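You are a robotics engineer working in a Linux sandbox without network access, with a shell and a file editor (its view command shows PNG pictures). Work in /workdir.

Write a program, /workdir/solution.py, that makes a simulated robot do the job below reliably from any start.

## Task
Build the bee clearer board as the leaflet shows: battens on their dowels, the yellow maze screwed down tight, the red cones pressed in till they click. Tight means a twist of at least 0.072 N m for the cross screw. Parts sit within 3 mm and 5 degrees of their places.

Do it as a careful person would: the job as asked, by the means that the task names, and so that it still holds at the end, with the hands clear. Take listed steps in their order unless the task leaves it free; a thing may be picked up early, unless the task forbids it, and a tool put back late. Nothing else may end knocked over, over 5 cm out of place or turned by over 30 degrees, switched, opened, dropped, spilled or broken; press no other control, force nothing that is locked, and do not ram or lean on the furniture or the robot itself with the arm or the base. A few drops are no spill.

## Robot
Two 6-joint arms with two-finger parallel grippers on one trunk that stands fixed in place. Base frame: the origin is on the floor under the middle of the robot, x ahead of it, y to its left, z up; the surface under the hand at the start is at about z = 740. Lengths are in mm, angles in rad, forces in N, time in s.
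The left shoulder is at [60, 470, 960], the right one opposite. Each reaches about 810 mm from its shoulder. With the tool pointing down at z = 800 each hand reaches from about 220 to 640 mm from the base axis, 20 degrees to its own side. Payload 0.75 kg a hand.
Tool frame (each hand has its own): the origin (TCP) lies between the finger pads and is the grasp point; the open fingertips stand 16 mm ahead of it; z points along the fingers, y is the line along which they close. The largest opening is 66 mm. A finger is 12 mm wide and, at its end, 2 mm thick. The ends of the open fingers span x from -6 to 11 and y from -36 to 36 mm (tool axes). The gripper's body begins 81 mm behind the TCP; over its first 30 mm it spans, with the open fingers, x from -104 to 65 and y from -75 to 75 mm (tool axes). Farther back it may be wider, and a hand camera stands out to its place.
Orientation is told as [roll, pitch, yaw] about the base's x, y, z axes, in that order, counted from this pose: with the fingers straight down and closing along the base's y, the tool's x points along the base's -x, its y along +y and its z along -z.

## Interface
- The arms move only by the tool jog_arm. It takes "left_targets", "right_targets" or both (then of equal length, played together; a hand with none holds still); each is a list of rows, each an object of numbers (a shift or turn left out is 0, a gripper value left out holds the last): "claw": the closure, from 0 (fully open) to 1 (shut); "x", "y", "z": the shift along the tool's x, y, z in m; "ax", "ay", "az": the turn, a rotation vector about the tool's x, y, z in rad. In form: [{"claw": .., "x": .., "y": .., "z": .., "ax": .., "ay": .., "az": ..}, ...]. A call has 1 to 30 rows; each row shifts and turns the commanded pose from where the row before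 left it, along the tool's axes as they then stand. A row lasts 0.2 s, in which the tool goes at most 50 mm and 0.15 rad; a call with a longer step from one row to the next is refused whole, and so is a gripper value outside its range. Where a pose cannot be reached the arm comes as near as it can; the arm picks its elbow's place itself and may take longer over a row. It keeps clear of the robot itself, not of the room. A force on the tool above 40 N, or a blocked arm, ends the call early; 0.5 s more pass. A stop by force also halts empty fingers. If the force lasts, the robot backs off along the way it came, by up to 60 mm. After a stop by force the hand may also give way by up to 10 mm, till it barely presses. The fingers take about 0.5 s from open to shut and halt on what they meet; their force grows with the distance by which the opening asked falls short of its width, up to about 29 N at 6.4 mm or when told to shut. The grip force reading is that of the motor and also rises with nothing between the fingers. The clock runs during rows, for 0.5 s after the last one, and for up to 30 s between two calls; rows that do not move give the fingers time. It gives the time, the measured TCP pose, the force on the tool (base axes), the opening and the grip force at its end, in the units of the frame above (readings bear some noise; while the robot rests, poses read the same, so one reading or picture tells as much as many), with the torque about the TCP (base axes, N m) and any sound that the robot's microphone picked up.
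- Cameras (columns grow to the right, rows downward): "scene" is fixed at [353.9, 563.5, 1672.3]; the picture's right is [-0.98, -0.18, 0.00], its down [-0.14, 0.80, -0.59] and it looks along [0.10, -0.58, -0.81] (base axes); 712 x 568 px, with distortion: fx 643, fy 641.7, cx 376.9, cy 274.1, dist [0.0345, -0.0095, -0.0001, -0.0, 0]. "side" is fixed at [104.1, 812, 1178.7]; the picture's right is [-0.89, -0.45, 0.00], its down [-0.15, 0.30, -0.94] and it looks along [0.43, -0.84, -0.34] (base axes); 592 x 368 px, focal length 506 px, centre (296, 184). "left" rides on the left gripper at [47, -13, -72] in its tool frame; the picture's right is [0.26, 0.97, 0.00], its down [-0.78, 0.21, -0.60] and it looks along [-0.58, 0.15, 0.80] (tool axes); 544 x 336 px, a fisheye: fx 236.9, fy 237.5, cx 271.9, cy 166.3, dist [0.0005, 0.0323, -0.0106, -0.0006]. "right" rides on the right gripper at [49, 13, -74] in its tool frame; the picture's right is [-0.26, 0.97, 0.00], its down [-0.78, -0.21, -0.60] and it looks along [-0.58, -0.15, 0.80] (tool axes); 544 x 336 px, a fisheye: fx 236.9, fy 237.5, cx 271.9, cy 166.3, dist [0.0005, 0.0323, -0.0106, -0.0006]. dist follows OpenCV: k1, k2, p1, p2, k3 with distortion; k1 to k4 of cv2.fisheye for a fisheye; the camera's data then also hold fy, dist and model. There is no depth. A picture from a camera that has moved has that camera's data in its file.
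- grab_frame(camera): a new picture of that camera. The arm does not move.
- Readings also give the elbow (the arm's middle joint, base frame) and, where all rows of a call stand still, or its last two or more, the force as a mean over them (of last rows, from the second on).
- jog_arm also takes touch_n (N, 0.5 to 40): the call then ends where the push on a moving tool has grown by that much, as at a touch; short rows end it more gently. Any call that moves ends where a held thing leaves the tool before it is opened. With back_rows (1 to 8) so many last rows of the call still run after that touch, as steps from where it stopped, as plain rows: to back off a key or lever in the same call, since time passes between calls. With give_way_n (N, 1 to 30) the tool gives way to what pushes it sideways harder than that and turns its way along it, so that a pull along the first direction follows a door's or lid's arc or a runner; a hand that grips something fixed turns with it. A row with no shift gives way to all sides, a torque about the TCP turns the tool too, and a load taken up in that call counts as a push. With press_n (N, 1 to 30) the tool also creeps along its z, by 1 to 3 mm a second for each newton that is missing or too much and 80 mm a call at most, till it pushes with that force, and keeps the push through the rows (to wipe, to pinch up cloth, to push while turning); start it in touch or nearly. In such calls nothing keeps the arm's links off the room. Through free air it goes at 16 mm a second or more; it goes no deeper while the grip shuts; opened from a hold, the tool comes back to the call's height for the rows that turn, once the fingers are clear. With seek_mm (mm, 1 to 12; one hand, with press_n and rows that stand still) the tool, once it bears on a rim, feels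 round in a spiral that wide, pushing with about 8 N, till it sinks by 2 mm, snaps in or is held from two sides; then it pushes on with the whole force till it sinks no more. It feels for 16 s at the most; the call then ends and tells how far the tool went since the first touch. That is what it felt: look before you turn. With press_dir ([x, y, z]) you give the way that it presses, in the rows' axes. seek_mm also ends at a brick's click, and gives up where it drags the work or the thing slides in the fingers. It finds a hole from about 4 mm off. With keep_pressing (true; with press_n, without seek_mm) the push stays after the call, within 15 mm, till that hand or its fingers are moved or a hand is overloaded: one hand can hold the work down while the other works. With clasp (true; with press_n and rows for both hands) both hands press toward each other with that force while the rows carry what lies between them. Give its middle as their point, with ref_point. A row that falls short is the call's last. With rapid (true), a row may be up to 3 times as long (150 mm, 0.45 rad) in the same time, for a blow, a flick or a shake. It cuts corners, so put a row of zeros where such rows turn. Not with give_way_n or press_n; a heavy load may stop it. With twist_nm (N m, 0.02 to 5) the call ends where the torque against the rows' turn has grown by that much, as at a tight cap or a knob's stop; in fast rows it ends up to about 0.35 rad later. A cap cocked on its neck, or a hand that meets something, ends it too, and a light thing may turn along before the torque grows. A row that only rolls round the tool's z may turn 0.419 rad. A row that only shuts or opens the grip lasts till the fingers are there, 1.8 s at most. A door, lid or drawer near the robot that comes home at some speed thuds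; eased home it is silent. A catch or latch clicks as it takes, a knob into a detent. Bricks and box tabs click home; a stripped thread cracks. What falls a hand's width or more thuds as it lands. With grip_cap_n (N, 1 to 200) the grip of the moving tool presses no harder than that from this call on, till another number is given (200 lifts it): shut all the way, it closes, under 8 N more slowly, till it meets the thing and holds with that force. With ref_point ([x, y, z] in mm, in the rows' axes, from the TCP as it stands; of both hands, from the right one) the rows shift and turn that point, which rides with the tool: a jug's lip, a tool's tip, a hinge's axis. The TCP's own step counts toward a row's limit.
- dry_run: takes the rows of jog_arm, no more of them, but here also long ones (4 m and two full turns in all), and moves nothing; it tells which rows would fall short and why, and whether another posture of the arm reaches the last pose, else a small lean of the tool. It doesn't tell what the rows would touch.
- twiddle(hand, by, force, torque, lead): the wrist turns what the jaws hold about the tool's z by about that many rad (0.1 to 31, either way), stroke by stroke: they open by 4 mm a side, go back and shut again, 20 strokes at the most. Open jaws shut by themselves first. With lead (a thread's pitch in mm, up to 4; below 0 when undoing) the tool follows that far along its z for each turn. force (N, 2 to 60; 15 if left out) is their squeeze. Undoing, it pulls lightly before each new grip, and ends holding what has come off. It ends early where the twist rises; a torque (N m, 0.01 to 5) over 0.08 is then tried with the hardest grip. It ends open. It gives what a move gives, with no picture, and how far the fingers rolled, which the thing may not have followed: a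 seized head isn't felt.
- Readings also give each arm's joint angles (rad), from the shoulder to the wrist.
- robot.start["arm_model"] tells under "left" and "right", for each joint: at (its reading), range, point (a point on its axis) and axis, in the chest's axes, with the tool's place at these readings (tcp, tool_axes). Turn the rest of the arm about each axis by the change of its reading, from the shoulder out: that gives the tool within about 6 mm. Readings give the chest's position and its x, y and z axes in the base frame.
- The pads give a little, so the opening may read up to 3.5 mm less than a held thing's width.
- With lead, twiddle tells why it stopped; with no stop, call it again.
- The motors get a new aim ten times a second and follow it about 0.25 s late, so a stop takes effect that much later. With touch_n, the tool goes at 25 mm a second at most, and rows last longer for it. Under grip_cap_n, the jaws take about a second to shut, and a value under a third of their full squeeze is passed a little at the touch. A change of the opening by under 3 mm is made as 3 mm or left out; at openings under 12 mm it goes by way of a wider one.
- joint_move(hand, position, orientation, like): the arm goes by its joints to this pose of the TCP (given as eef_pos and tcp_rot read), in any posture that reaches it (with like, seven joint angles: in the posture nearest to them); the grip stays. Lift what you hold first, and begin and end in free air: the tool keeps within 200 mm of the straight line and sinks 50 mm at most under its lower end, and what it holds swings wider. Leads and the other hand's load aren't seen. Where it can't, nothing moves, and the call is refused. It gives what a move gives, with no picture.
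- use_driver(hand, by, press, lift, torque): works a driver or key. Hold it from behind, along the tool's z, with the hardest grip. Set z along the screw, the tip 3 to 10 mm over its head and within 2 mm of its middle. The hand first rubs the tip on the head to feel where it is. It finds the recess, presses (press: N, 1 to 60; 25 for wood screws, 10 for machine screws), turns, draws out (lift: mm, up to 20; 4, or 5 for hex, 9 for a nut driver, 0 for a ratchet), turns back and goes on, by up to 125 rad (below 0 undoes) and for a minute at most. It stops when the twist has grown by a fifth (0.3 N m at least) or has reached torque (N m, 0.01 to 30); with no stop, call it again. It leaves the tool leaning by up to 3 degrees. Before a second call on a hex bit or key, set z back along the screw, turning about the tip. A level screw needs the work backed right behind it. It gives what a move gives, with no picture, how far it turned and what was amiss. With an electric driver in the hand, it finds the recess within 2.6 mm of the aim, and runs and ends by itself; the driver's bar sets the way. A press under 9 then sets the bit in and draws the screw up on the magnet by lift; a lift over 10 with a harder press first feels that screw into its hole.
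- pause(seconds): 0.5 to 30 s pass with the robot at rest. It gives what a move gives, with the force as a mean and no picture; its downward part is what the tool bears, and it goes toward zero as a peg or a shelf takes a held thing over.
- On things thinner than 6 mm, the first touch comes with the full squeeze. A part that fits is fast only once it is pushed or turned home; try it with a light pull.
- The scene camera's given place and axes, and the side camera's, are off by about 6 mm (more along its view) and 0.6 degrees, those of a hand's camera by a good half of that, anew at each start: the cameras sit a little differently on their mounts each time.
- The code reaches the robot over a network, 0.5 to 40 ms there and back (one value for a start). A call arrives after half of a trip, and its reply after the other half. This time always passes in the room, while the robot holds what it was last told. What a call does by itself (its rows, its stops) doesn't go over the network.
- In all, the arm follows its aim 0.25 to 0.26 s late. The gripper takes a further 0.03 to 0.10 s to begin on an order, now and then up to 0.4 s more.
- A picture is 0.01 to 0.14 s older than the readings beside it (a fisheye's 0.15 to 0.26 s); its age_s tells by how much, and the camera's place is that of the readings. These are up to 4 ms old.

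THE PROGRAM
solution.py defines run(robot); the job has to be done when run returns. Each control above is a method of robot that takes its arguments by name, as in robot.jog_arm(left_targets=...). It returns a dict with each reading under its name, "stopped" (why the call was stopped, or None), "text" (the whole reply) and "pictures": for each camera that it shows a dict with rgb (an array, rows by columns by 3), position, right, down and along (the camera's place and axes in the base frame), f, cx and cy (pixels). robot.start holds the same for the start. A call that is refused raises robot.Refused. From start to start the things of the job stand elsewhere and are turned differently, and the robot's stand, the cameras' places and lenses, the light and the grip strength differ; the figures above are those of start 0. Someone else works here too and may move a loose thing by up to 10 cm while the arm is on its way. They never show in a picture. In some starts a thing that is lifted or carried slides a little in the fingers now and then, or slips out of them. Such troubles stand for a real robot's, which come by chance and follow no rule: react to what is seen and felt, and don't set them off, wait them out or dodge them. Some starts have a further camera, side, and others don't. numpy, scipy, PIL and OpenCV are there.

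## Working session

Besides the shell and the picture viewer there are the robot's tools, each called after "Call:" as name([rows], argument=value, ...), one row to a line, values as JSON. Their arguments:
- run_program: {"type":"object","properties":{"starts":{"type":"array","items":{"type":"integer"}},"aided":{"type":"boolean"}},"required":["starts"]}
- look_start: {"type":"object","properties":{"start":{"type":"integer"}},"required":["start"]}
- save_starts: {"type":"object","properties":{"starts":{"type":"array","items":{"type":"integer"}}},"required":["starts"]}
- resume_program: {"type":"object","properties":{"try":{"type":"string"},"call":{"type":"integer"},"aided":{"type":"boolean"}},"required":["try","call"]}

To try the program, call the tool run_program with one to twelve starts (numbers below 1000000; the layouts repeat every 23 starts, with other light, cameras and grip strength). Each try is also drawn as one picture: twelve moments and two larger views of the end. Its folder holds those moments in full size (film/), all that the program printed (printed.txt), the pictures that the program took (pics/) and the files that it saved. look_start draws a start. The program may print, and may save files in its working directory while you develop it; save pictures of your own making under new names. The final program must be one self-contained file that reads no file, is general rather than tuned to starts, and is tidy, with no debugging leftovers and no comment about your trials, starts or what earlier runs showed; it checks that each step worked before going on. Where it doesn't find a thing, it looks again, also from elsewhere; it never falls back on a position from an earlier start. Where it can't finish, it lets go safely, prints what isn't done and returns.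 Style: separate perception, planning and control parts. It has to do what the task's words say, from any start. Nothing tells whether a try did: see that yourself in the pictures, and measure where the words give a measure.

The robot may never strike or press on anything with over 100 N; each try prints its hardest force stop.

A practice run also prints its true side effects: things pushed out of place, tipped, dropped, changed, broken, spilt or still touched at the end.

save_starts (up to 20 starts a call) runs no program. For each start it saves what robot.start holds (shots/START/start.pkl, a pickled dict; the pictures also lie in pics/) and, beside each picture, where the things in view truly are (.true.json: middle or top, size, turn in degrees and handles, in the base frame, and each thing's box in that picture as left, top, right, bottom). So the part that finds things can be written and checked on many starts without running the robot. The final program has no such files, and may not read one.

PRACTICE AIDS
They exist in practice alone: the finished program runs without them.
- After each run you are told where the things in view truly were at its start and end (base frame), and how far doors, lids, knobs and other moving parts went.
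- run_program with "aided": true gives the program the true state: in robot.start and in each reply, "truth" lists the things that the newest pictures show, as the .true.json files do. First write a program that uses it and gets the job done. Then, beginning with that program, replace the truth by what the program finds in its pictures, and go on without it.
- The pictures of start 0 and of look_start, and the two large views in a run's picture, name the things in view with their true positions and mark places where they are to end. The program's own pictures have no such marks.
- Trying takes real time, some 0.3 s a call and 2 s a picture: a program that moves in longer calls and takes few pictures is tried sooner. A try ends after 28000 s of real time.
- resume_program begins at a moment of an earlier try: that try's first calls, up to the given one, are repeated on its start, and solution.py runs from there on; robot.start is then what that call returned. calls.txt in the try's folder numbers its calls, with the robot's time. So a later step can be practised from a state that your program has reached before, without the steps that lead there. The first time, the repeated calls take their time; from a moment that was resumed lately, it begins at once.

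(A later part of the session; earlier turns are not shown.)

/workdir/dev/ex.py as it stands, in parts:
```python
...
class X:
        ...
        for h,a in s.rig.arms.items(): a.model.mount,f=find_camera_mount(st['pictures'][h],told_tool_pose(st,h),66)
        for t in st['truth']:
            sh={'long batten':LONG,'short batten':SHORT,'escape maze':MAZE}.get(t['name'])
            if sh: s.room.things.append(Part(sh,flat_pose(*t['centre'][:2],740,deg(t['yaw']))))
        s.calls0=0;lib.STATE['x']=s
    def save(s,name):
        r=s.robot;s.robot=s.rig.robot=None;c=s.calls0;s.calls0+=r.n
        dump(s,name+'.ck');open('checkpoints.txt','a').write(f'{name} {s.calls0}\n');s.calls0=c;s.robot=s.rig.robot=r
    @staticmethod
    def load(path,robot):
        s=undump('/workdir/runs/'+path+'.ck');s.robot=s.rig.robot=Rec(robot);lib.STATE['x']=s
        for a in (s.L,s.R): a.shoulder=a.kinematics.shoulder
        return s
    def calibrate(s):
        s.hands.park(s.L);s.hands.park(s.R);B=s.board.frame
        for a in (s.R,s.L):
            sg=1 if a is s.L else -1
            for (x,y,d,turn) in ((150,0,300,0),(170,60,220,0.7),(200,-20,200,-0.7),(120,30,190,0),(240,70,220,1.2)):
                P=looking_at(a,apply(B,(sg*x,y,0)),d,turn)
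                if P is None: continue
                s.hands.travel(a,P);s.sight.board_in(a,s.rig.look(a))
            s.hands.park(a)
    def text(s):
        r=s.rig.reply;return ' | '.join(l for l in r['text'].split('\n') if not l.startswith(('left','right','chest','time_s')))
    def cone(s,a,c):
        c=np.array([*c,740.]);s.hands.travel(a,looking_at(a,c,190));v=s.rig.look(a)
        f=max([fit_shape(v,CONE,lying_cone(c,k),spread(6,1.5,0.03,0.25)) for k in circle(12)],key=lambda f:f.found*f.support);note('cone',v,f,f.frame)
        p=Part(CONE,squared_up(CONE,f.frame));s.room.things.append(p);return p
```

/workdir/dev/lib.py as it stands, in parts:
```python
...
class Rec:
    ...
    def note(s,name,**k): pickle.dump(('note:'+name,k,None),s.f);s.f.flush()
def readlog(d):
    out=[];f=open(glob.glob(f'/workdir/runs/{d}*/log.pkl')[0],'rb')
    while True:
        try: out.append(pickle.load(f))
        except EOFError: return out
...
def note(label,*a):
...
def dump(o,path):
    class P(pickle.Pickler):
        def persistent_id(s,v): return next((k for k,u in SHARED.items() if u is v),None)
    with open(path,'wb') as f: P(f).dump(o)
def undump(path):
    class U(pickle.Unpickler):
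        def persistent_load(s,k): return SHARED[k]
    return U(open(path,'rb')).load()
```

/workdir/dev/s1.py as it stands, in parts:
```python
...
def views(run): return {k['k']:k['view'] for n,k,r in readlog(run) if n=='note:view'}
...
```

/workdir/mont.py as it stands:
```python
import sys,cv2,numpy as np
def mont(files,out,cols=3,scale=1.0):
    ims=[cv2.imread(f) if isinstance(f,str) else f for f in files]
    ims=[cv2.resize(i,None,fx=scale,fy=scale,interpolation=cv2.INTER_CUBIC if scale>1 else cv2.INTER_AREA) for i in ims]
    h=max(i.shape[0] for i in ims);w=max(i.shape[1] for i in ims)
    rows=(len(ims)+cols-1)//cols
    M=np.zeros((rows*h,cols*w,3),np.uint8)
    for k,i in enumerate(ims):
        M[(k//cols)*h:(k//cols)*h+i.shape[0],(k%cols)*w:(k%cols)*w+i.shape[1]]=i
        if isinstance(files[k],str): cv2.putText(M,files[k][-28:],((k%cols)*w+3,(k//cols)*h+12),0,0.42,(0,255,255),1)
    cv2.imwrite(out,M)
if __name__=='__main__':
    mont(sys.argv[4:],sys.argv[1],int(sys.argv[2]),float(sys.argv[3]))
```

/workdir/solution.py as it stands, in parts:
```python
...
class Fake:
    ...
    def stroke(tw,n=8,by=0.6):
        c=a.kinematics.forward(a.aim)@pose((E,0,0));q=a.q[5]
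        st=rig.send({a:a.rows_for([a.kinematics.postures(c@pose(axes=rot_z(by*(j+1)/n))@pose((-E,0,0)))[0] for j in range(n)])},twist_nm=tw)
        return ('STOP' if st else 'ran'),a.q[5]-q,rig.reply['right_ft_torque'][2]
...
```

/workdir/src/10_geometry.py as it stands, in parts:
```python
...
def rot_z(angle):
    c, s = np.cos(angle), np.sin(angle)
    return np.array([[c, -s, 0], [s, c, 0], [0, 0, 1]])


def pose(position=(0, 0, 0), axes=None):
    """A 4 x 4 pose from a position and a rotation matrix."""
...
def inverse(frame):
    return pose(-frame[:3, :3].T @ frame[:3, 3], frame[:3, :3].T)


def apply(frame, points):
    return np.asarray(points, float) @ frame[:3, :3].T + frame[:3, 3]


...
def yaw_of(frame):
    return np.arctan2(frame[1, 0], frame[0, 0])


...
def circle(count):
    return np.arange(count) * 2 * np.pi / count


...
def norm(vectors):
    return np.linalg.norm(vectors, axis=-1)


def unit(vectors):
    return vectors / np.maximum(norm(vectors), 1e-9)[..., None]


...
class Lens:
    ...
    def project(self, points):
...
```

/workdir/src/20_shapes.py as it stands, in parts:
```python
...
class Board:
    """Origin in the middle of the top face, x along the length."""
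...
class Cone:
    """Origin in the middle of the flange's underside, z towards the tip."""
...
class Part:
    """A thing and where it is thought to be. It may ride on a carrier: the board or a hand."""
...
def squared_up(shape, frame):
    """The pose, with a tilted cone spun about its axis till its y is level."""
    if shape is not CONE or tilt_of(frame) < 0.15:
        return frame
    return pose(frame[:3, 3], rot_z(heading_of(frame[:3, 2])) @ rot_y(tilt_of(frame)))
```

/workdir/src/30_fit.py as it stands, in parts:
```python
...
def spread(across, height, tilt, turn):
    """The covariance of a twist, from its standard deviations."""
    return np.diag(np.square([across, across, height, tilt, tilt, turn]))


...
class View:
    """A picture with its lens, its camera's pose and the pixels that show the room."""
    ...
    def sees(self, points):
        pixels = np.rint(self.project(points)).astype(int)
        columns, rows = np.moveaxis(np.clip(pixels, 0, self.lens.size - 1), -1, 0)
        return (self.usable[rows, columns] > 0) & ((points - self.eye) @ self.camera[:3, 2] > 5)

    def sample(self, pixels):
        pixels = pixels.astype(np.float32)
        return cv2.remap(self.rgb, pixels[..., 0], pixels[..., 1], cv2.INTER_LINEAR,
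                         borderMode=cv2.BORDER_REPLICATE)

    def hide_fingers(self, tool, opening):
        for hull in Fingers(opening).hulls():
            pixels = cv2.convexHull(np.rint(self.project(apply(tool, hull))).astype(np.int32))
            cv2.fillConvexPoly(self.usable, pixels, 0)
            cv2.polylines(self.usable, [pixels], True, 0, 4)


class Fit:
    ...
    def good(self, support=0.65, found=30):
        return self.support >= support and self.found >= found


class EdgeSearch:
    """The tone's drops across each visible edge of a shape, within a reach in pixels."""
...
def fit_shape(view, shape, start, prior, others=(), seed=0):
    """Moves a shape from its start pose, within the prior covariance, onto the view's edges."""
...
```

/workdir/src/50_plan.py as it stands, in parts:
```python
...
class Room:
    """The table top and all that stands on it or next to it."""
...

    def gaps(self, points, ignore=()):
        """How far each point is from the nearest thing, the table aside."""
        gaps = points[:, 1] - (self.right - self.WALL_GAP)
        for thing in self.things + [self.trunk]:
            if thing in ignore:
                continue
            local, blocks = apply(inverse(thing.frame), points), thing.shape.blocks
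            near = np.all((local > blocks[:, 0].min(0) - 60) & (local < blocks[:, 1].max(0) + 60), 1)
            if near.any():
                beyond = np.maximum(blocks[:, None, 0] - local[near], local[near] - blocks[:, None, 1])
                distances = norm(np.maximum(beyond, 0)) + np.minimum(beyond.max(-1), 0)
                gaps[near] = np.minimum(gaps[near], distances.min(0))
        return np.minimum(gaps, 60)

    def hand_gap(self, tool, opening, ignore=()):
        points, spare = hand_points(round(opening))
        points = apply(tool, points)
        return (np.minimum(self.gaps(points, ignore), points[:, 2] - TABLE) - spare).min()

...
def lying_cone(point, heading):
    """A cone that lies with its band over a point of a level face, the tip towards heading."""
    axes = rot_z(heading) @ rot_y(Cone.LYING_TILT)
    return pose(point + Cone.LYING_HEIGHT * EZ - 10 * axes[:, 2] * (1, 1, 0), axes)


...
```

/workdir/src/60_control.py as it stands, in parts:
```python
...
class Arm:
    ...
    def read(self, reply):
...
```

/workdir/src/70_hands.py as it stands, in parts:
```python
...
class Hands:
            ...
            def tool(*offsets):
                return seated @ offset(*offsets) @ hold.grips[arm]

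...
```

```bash
cd /workdir
cat > src/40_find.py <<'E'
# ======================================================================================
# Perception: finding things on the table
# ======================================================================================

class Chart:
    """The table from above, pieced together from views; the closest view counts most."""

    LOW, HIGH = np.array([170.0, -760.0]), np.array([900.0, 640.0])

    def __init__(self, views, cell=3.0):
        self.views, self.cell = views, cell
        axes = [np.arange(low, high, cell) for low, high in zip(self.LOW, self.HIGH)]
        self.points = np.stack(np.meshgrid(*axes, [TABLE + Board.THICK], indexing="ij"), -1)[:, :, 0]
        self.colours, weights = [], []
        for view in views:
            sight = self.points - view.eye
            seen = ndimage.minimum_filter(view.sees(self.points), 3)
            weights.append(seen * (sight[..., 2] * 300 ** 2 / norm(sight) ** 3) ** 4)
            self.colours.append(view.sample(view.project(self.points)))
        self.seen = np.sum(weights, 0) > 1e-4
        self.weights = np.array(weights / (np.sum(weights, 0) + 1e-5), np.float32)

    def blend(self, feature):
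        """A feature of each view's colours, averaged over the views."""
        return sum(weight * feature(colours) for weight, colours in zip(self.weights, self.colours))

    def _rise(self, tone, axis):
        def rise(colours):
            slopes = np.gradient(cv2.GaussianBlur(colours @ tone.astype(np.float32), (0, 0), 0.7))
            return slopes[axis] / (np.hypot(*slopes) + 9)
        return cv2.GaussianBlur(self.blend(rise), (0, 0), 0.8)

    def outline_scores(self, shape):
        """For each cell, how well the shape's outline matches round it at best, and at which yaw."""
        edges = shape.edges(5000 * EZ)
        rises = [self._rise(edges[0, 3], axis) for axis in (0, 1)]
        pulls = -unit(edges[:, 2]) * norm(edges[:, 1])[:, None] / norm(edges[:, 1]).sum()
        half = int(norm(edges[:, 0, :2]).max() / self.cell) + 1
        yaws = np.arange(0, np.pi, min(2.2 / half, 0.1))
        best, best_yaw = np.full(self.seen.shape, -1.0), np.zeros(self.seen.shape)
        for yaw in yaws:
            cells = np.rint(edges[:, 0] @ rot_z(yaw).T / self.cell).astype(int)[:, :2]
            reach = np.abs(cells).max(0)
            kernels = np.zeros((*(2 * reach + 1), 3), np.float32)
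            np.add.at(kernels, tuple((cells + reach).T), pulls @ rot_z(yaw).T)
            score = sum(cv2.filter2D(rise, -1, kernels[..., axis], borderType=cv2.BORDER_CONSTANT)
                        for axis, rise in enumerate(rises))
            best_yaw[score > best], best = yaw, np.maximum(score, best)
        return best, best_yaw

    def redness(self):
        feature = self.blend(lambda c: c @ np.float32([1, -2, 1]) / (c.sum(-1) + 30))
        return cv2.GaussianBlur(np.clip(feature, 0, 0.5), (0, 0), 7 / self.cell)

    def peaks(self, scores, least, count):
        """The cells of the highest peaks."""
        top = (scores == ndimage.maximum_filter(scores, int(20 / self.cell) | 1)) & (scores > least)
        return [tuple(cell) for cell in np.argwhere(top)[np.argsort(-scores[top])[:count]]]

    def unlike_table(self):
        """How sure it is that each cell shows something else than the bare blue-grey table."""
        def unlike(colours):
            red, green, blue = np.moveaxis(cv2.GaussianBlur(colours, (0, 0), 0.7), -1, 0) + 8
            blueness, light = np.log(blue / red), np.log(green)
            table = (blueness > 0.03) & (self.weights.sum(0) > 0.9)
            usual = np.median(blueness[table]) if table.any() else 0.2
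            around = cv2.medianBlur(np.uint8(40 * light), int(100 / self.cell) | 1) / 40
            return (blueness < 0.3 * usual - 0.06) | (blueness > usual + 0.3) | (light < around - 0.6)
        return self.blend(unlike)


def resting_height(point, board):
    """The height of what is under a point: the board or the table."""
    on_board = np.all(np.abs(apply(inverse(board.frame), point)[:2]) < Board.HALF)
    return TABLE + Board.THICK * on_board


def fit_in_views(views, shape, starts, prior, others):
    """Fits a shape in the views that show it best, one after the other. Also gives its support."""
    def shown(view):
        return EdgeSearch(view, shape, starts[0], others).worth.sum()

    first, *more = sorted(views, key=shown, reverse=True)[:3]
    best = (0.0, None)
    fits = [fit_shape(first, shape, start, prior, others) for start in starts]
    for fit in sorted(fits, key=lambda fit: -fit.support * fit.found)[:3]:
        chain = [fit]
        for view in more:
            known = max(chain[::-1], key=lambda fit: fit.good(0.6, 8))
            chain.append(fit_shape(view, shape, known.frame, known.covariance + prior / 10, others))
        found, expected = (sum(fit.found / fit.support ** power for fit in chain if fit.found) for power in (0, 1))
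        if found > 10 and max(fit.weakest for fit in chain) > 0.5 and found / expected > best[0]:
            best = (found / expected, max(chain[::-1], key=lambda fit: fit.good(0.6, 8)).frame)
    return best


def find_parts(chart, shape, count, room, board):
    """The poses of up to so many things of a shape that the room does not know of yet."""
    if shape is CONE:
        scores, least, prior = chart.redness(), 0.15, spread(6, 0.7, 0.03, 0.25)
    else:
        (scores, yaws), least = chart.outline_scores(shape), 0.2
        prior = spread(3, 0.7, 0.003, 3 / shape.blocks[..., 0].max())
    found = []
    for cell in chart.peaks(scores, least, 40):
        point = chart.points[cell] * (1, 1, 0)
        point[2] = resting_height(point, board)
        others = room.things + [Part(shape, frame) for frame in found]
        if len(found) == count or Room.distances(point[None] + 5 * EZ, [t for t in others if t is not board])[0] < 3:
            continue
        if shape is CONE:
            starts = [lying_cone(point - 6 * rot_z(heading)[0] * (1, -1, 0), heading) for heading in circle(12)]
            starts.append(pose(point + Cone.COLLAR * EZ))
        else:
            starts = [pose(point, rot_z(yaws[cell]))]
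        support, frame = fit_in_views(chart.views, shape, starts, prior, others)
        note("find", shape.name, float(scores[cell]), point[:2], float(support))  # DEV
        if support > 0.7:
            found.append(squared_up(shape, frame))
    return found
E
python - <<'E'
s=open('/workdir/src/50_plan.py').read()
old=s[s.index('    def gaps(self, points, ignore=()):'):s.index('    def hand_gap(')]
new='''    @staticmethod
    def distances(points, things):
        """How far each point is from the nearest of the things, up to 60; below 0 inside one."""
        gaps = np.full(len(points), 60.0)
        for thing in things:
            local, blocks = apply(inverse(thing.frame), points), thing.shape.blocks
            near = np.all((local > blocks[:, 0].min(0) - 60) & (local < blocks[:, 1].max(0) + 60), 1)
            if near.any():
                beyond = np.maximum(blocks[:, None, 0] - local[near], local[near] - blocks[:, None, 1])
                distances = norm(np.maximum(beyond, 0)) + np.minimum(beyond.max(-1), 0)
                gaps[near] = np.minimum(gaps[near], distances.min(0))
        return gaps

    def gaps(self, points, ignore=()):
        """How far each point is from the nearest thing or the wall, the table aside."""
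        things = [thing for thing in self.things + [self.trunk] if thing not in ignore]
        return np.minimum(self.distances(points, things), points[:, 1] - (self.right - self.WALL_GAP))

'''
open('/workdir/src/50_plan.py','w').write(s.replace(old,new))
E
cat > dev/f1.py <<'E'
from ex import *
import lib
sys.path.insert(0,'/workdir');from lay import things
os.chdir('/workdir')
def load(s):
    x=undump(f'runs/024_start{s}/cal.ck');L=readlog(f'024_start{s}/');views=[];T={}
    for tag,h,q,op,n in x.shots:
        a=x.rig.arms[h];r=L[n][2];v=View(r['pictures'][h],a.model.tool(q)@a.model.mount);v.hide_fingers(a.model.tool(q),op);views.append(v)
    for n,k,r in L:
        for t in r.get('truth',[]): T[(t['name'],tuple(t['centre']))]=t
    return x,views,list(T.values()),L
NAMES={LONG:'long batten',SHORT:'short batten',MAZE:'escape maze',CONE:'escape cone',BLOCK:'cross screw'}
ALL=[1,21,3,4,5,7,10,12,16,19,25,22]
if __name__=='__main__':
  os.makedirs('/tmp/w',exist_ok=True);ims=[]
  for s in (list(map(int,sys.argv[1:])) or ALL):
    os.chdir('/workdir');x,views,T,L=load(s);os.chdir('/tmp/w');t0=time.time();ch=Chart(views);out=[];open('log.txt','a').write(f'== {s}\n')
    for sh,n in ((LONG,2),(SHORT,2),(MAZE,1),(BLOCK,1),(CONE,4)):
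        F=find_parts(ch,sh,n,x.room,x.board);x.room.things+=[Part(sh,f) for f in F];o=sh.name[:5]+('' if len(F)==n else ' MISSING')
        for f in F:
            c=apply(f,(0,0,19.8)) if sh is CONE else f[:3,3];tt=[t for t in T if t['name']==NAMES[sh]]
            if sh is BLOCK: o+=' (%d %d %d)'%(*c[:2],np.degrees(yaw_of(f)));continue
            t=min(tt,key=lambda t:norm(c[:2]-t['centre'][:2]));o+=' %.1f'%norm(c[:2]-t['centre'][:2])
        out.append(o)
    print(s,'%.1fs'%(time.time()-t0),' | '.join(out))
    u=ch.unlike_table();im=np.dstack([ch.blend(lambda c:c[...,k]) for k in (2,1,0)]).clip(0,255).astype(np.uint8)[::-1,::-1]
    ims+=[im,np.dstack([(255*u).astype(np.uint8)[::-1,::-1]]*3)];pickle.dump((u,ch.seen),open(f'/tmp/w/u{s}.pkl','wb'));dump(x,f'/tmp/w/x{s}.ck')
  mont(ims,'/workdir/v/a.png',4,0.85)
E
rm -f /tmp/w/log.txt; python dev/f1.py
```

```text
Traceback (most recent call last):
  File "/workdir/dev/f1.py", line 17, in <module>
    os.chdir('/workdir');x,views,T,L=load(s);os.chdir('/tmp/w');t0=time.time();ch=Chart(views);out=[];open('log.txt','a').write(f'== {s}\n')
                                     ~~~~^^^
  File "/workdir/dev/f1.py", line 6, in load
    x=undump(f'runs/024_start{s}/cal.ck');L=readlog(f'024_start{s}/');views=[];T={}
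                                            ~~~~~~~^^^^^^^^^^^^^^^^^^
  File "/workdir/dev/lib.py", line 18, in readlog
    out=[];f=open(glob.glob(f'/workdir/runs/{d}*/log.pkl')[0],'rb')
                  ~~~~~~~~~~~~~~~~~~~~~~~~~~~~~~~~~~~~~~~~^^^
IndexError: list index out of range
```

```bash
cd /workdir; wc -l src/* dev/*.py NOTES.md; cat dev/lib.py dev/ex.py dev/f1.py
```

```text
    17 src/00_head.py
   205 src/10_geometry.py
   328 src/20_shapes.py
   179 src/30_fit.py
   119 src/35_calib.py
   120 src/40_find.py
   279 src/50_plan.py
   220 src/60_control.py
    72 src/65_sight.py
   229 src/70_hands.py
    38 dev/ex.py
    28 dev/f1.py
    19 dev/j1.py
    12 dev/k1.py
    56 dev/lib.py
     8 dev/o1.py
    27 dev/s1.py
    38 dev/s2.py
    11 dev/s3.py
    12 dev/s4.py
    15 dev/s5.py
    26 dev/simple.py
    10 dev/t1.py
    20 dev/t10.py
    57 dev/t11.py
    15 dev/t12.py
    18 dev/t13.py
    25 dev/t14.py
    22 dev/t2.py
    15 dev/t3.py
    15 dev/t4.py
    34 dev/t5.py
    41 dev/t6.py
    17 dev/t7.py
    32 dev/t8.py
     4 dev/t9.py
    93 dev/track0.py
    20 dev/util.py
    29 NOTES.md
  2525 total
import glob,sys,pickle,time,os
sys.path.insert(0,'/workdir');sys.path.insert(0,'/workdir/dev')
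for _f in sorted(glob.glob('/workdir/src/*.py')): exec(compile(open(_f).read(),_f,'exec'),globals())
np.set_printoptions(precision=2,suppress=True,linewidth=170)
from mont import mont
class Rec:
    """records all calls to log.pkl (appended)"""
    def __init__(s,robot):
        s.r=robot;s.start=robot.start;s.Refused=robot.Refused;s.f=open('log.pkl','wb');s.n=0
        pickle.dump(('start',{},robot.start),s.f)
    def __getattr__(s,name):
        def f(**k):
            s.n+=1
            r=getattr(s.r,name)(**k);pickle.dump((name,k,r),s.f);s.f.flush();return r
        return f
    def note(s,name,**k): pickle.dump(('note:'+name,k,None),s.f);s.f.flush()
def readlog(d):
    out=[];f=open(glob.glob(f'/workdir/runs/{d}*/log.pkl')[0],'rb')
    while True:
        try: out.append(pickle.load(f))
        except EOFError: return out
def start(s): return pickle.load(open(f'/workdir/shots/{s}/start.pkl','rb'))
def draw(view,fits=(),scale=1):
    im=np.clip(view.rgb,0,255).astype(np.uint8)[:,:,::-1].copy();im[view.usable==0]=im[view.usable==0]//2+(40,0,40)
    im=cv2.resize(im,None,fx=scale,fy=scale,interpolation=cv2.INTER_CUBIC)
    for f in fits:
        if not hasattr(f,'search'): continue
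        for u,ok in zip(f.search.pixels,f.on_edge): cv2.circle(im,tuple(np.rint((u+0.5)*scale-0.5).astype(int)),1,(0,200,0) if ok else (255,0,255),-1)
    return im
def logpics(run):
    L=readlog(run);out=[];last=None
    for n,k,r in L:
        if r is not None and r.get('time_s') is not None: last=r
        if n=='grab_frame': out.append((k['camera'],r['pictures'][k['camera']],last))
    return L[0][2],out
STATE={'k':0}
def note(label,*a):
    x=STATE.get('x');n=(x.robot.n+x.calls0) if x else 0
    if a and isinstance(a[0],View):
        view,fit=a[0],(a[1] if len(a)>1 else None);os.makedirs('v',exist_ok=True);STATE['k']+=1;k=STATE['k']
        cv2.imwrite(f'v/{k:03d}{label[:6].replace(" ","")}.jpg',draw(view,[fit] if fit else []),[1,93])
        a=(f'#{k}',)+(('%.2f %d w%.2f'%(fit.support,fit.found,fit.weakest),twist_between(a[2],fit.frame)*[1,1,1,1e3,1e3,1e3]) if fit else ())
    def f(v):
        if isinstance(v,np.ndarray): return '('+' '.join('%.1f'%u for u in v.ravel())+')'
        if isinstance(v,(list,tuple)): return ' '.join(map(f,v))
        return '%.2f'%v if isinstance(v,float) else str(v)
    with open('log.txt','a') as o: print(f'[{n}]',label,f(a),file=o)
SHARED=dict(BOARD=BOARD,MAZE=MAZE,CONE=CONE,SCREW=SCREW,BLOCK=BLOCK,LONG=LONG,SHORT=SHORT)
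def dump(o,path):
    class P(pickle.Pickler):
        def persistent_id(s,v): return next((k for k,u in SHARED.items() if u is v),None)
    with open(path,'wb') as f: P(f).dump(o)
def undump(path):
    class U(pickle.Unpickler):
        def persistent_load(s,k): return SHARED[k]
    return U(open(path,'rb')).load()
from lib import *
import lib
class X:
    """experiment harness: aided start, calibrated arms, checkpoints"""
    def __init__(s,robot):
        s.robot=Rec(robot);s.rig=Rig(s.robot);s.L,s.R=s.rig.arms['left'],s.rig.arms['right'];st=robot.start
        s.room=Room();s.sight=Sight(s.rig,s.room);s.hands=Hands(s.rig,s.room,s.sight);s.board=s.sight.board;s.cal=s.sight.calibration
        s.truth0=st['truth'];b=[t for t in st['truth'] if t['name']=='clearer board'][0]
        s.board.frame=flat_pose(b['centre'][0],b['centre'][1],749,deg(b['yaw']+180));s.room.things.append(s.board)
        s.cal.board_may_have_moved(2,0.01);s.room.front=b['centre'][0]-280;s.room.right=b['centre'][1]-480
        for h,a in s.rig.arms.items(): a.model.mount,f=find_camera_mount(st['pictures'][h],told_tool_pose(st,h),66)
        for t in st['truth']:
            sh={'long batten':LONG,'short batten':SHORT,'escape maze':MAZE}.get(t['name'])
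            if sh: s.room.things.append(Part(sh,flat_pose(*t['centre'][:2],740,deg(t['yaw']))))
        s.calls0=0;lib.STATE['x']=s
    def save(s,name):
        r=s.robot;s.robot=s.rig.robot=None;c=s.calls0;s.calls0+=r.n
        dump(s,name+'.ck');open('checkpoints.txt','a').write(f'{name} {s.calls0}\n');s.calls0=c;s.robot=s.rig.robot=r
    @staticmethod
    def load(path,robot):
        s=undump('/workdir/runs/'+path+'.ck');s.robot=s.rig.robot=Rec(robot);lib.STATE['x']=s
        for a in (s.L,s.R): a.shoulder=a.kinematics.shoulder
        return s
    def calibrate(s):
        s.hands.park(s.L);s.hands.park(s.R);B=s.board.frame
        for a in (s.R,s.L):
            sg=1 if a is s.L else -1
            for (x,y,d,turn) in ((150,0,300,0),(170,60,220,0.7),(200,-20,200,-0.7),(120,30,190,0),(240,70,220,1.2)):
                P=looking_at(a,apply(B,(sg*x,y,0)),d,turn)
                if P is None: continue
                s.hands.travel(a,P);s.sight.board_in(a,s.rig.look(a))
            s.hands.park(a)
    def text(s):
        r=s.rig.reply;return ' | '.join(l for l in r['text'].split('\n') if not l.startswith(('left','right','chest','time_s')))
    def cone(s,a,c):
        c=np.array([*c,740.]);s.hands.travel(a,looking_at(a,c,190));v=s.rig.look(a)
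        f=max([fit_shape(v,CONE,lying_cone(c,k),spread(6,1.5,0.03,0.25)) for k in circle(12)],key=lambda f:f.found*f.support);note('cone',v,f,f.frame)
        p=Part(CONE,squared_up(CONE,f.frame));s.room.things.append(p);return p
from ex import *
import lib
sys.path.insert(0,'/workdir');from lay import things
os.chdir('/workdir')
def load(s):
    x=undump(f'runs/024_start{s}/cal.ck');L=readlog(f'024_start{s}/');views=[];T={}
    for tag,h,q,op,n in x.shots:
        a=x.rig.arms[h];r=L[n][2];v=View(r['pictures'][h],a.model.tool(q)@a.model.mount);v.hide_fingers(a.model.tool(q),op);views.append(v)
    for n,k,r in L:
        for t in r.get('truth',[]): T[(t['name'],tuple(t['centre']))]=t
    return x,views,list(T.values()),L
NAMES={LONG:'long batten',SHORT:'short batten',MAZE:'escape maze',CONE:'escape cone',BLOCK:'cross screw'}
ALL=[1,21,3,4,5,7,10,12,16,19,25,22]
if __name__=='__main__':
  os.makedirs('/tmp/w',exist_ok=True);ims=[]
  for s in (list(map(int,sys.argv[1:])) or ALL):
    os.chdir('/workdir');x,views,T,L=load(s);os.chdir('/tmp/w');t0=time.time();ch=Chart(views);out=[];open('log.txt','a').write(f'== {s}\n')
    for sh,n in ((LONG,2),(SHORT,2),(MAZE,1),(BLOCK,1),(CONE,4)):
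        F=find_parts(ch,sh,n,x.room,x.board);x.room.things+=[Part(sh,f) for f in F];o=sh.name[:5]+('' if len(F)==n else ' MISSING')
        for f in F:
            c=apply(f,(0,0,19.8)) if sh is CONE else f[:3,3];tt=[t for t in T if t['name']==NAMES[sh]]
            if sh is BLOCK: o+=' (%d %d %d)'%(*c[:2],np.degrees(yaw_of(f)));continue
            t=min(tt,key=lambda t:norm(c[:2]-t['centre'][:2]));o+=' %.1f'%norm(c[:2]-t['centre'][:2])
        out.append(o)
    print(s,'%.1fs'%(time.time()-t0),' | '.join(out))
    u=ch.unlike_table();im=np.dstack([ch.blend(lambda c:c[...,k]) for k in (2,1,0)]).clip(0,255).astype(np.uint8)[::-1,::-1]
    ims+=[im,np.dstack([(255*u).astype(np.uint8)[::-1,::-1]]*3)];pickle.dump((u,ch.seen),open(f'/tmp/w/u{s}.pkl','wb'));dump(x,f'/tmp/w/x{s}.ck')
  mont(ims,'/workdir/v/a.png',4,0.85)
```

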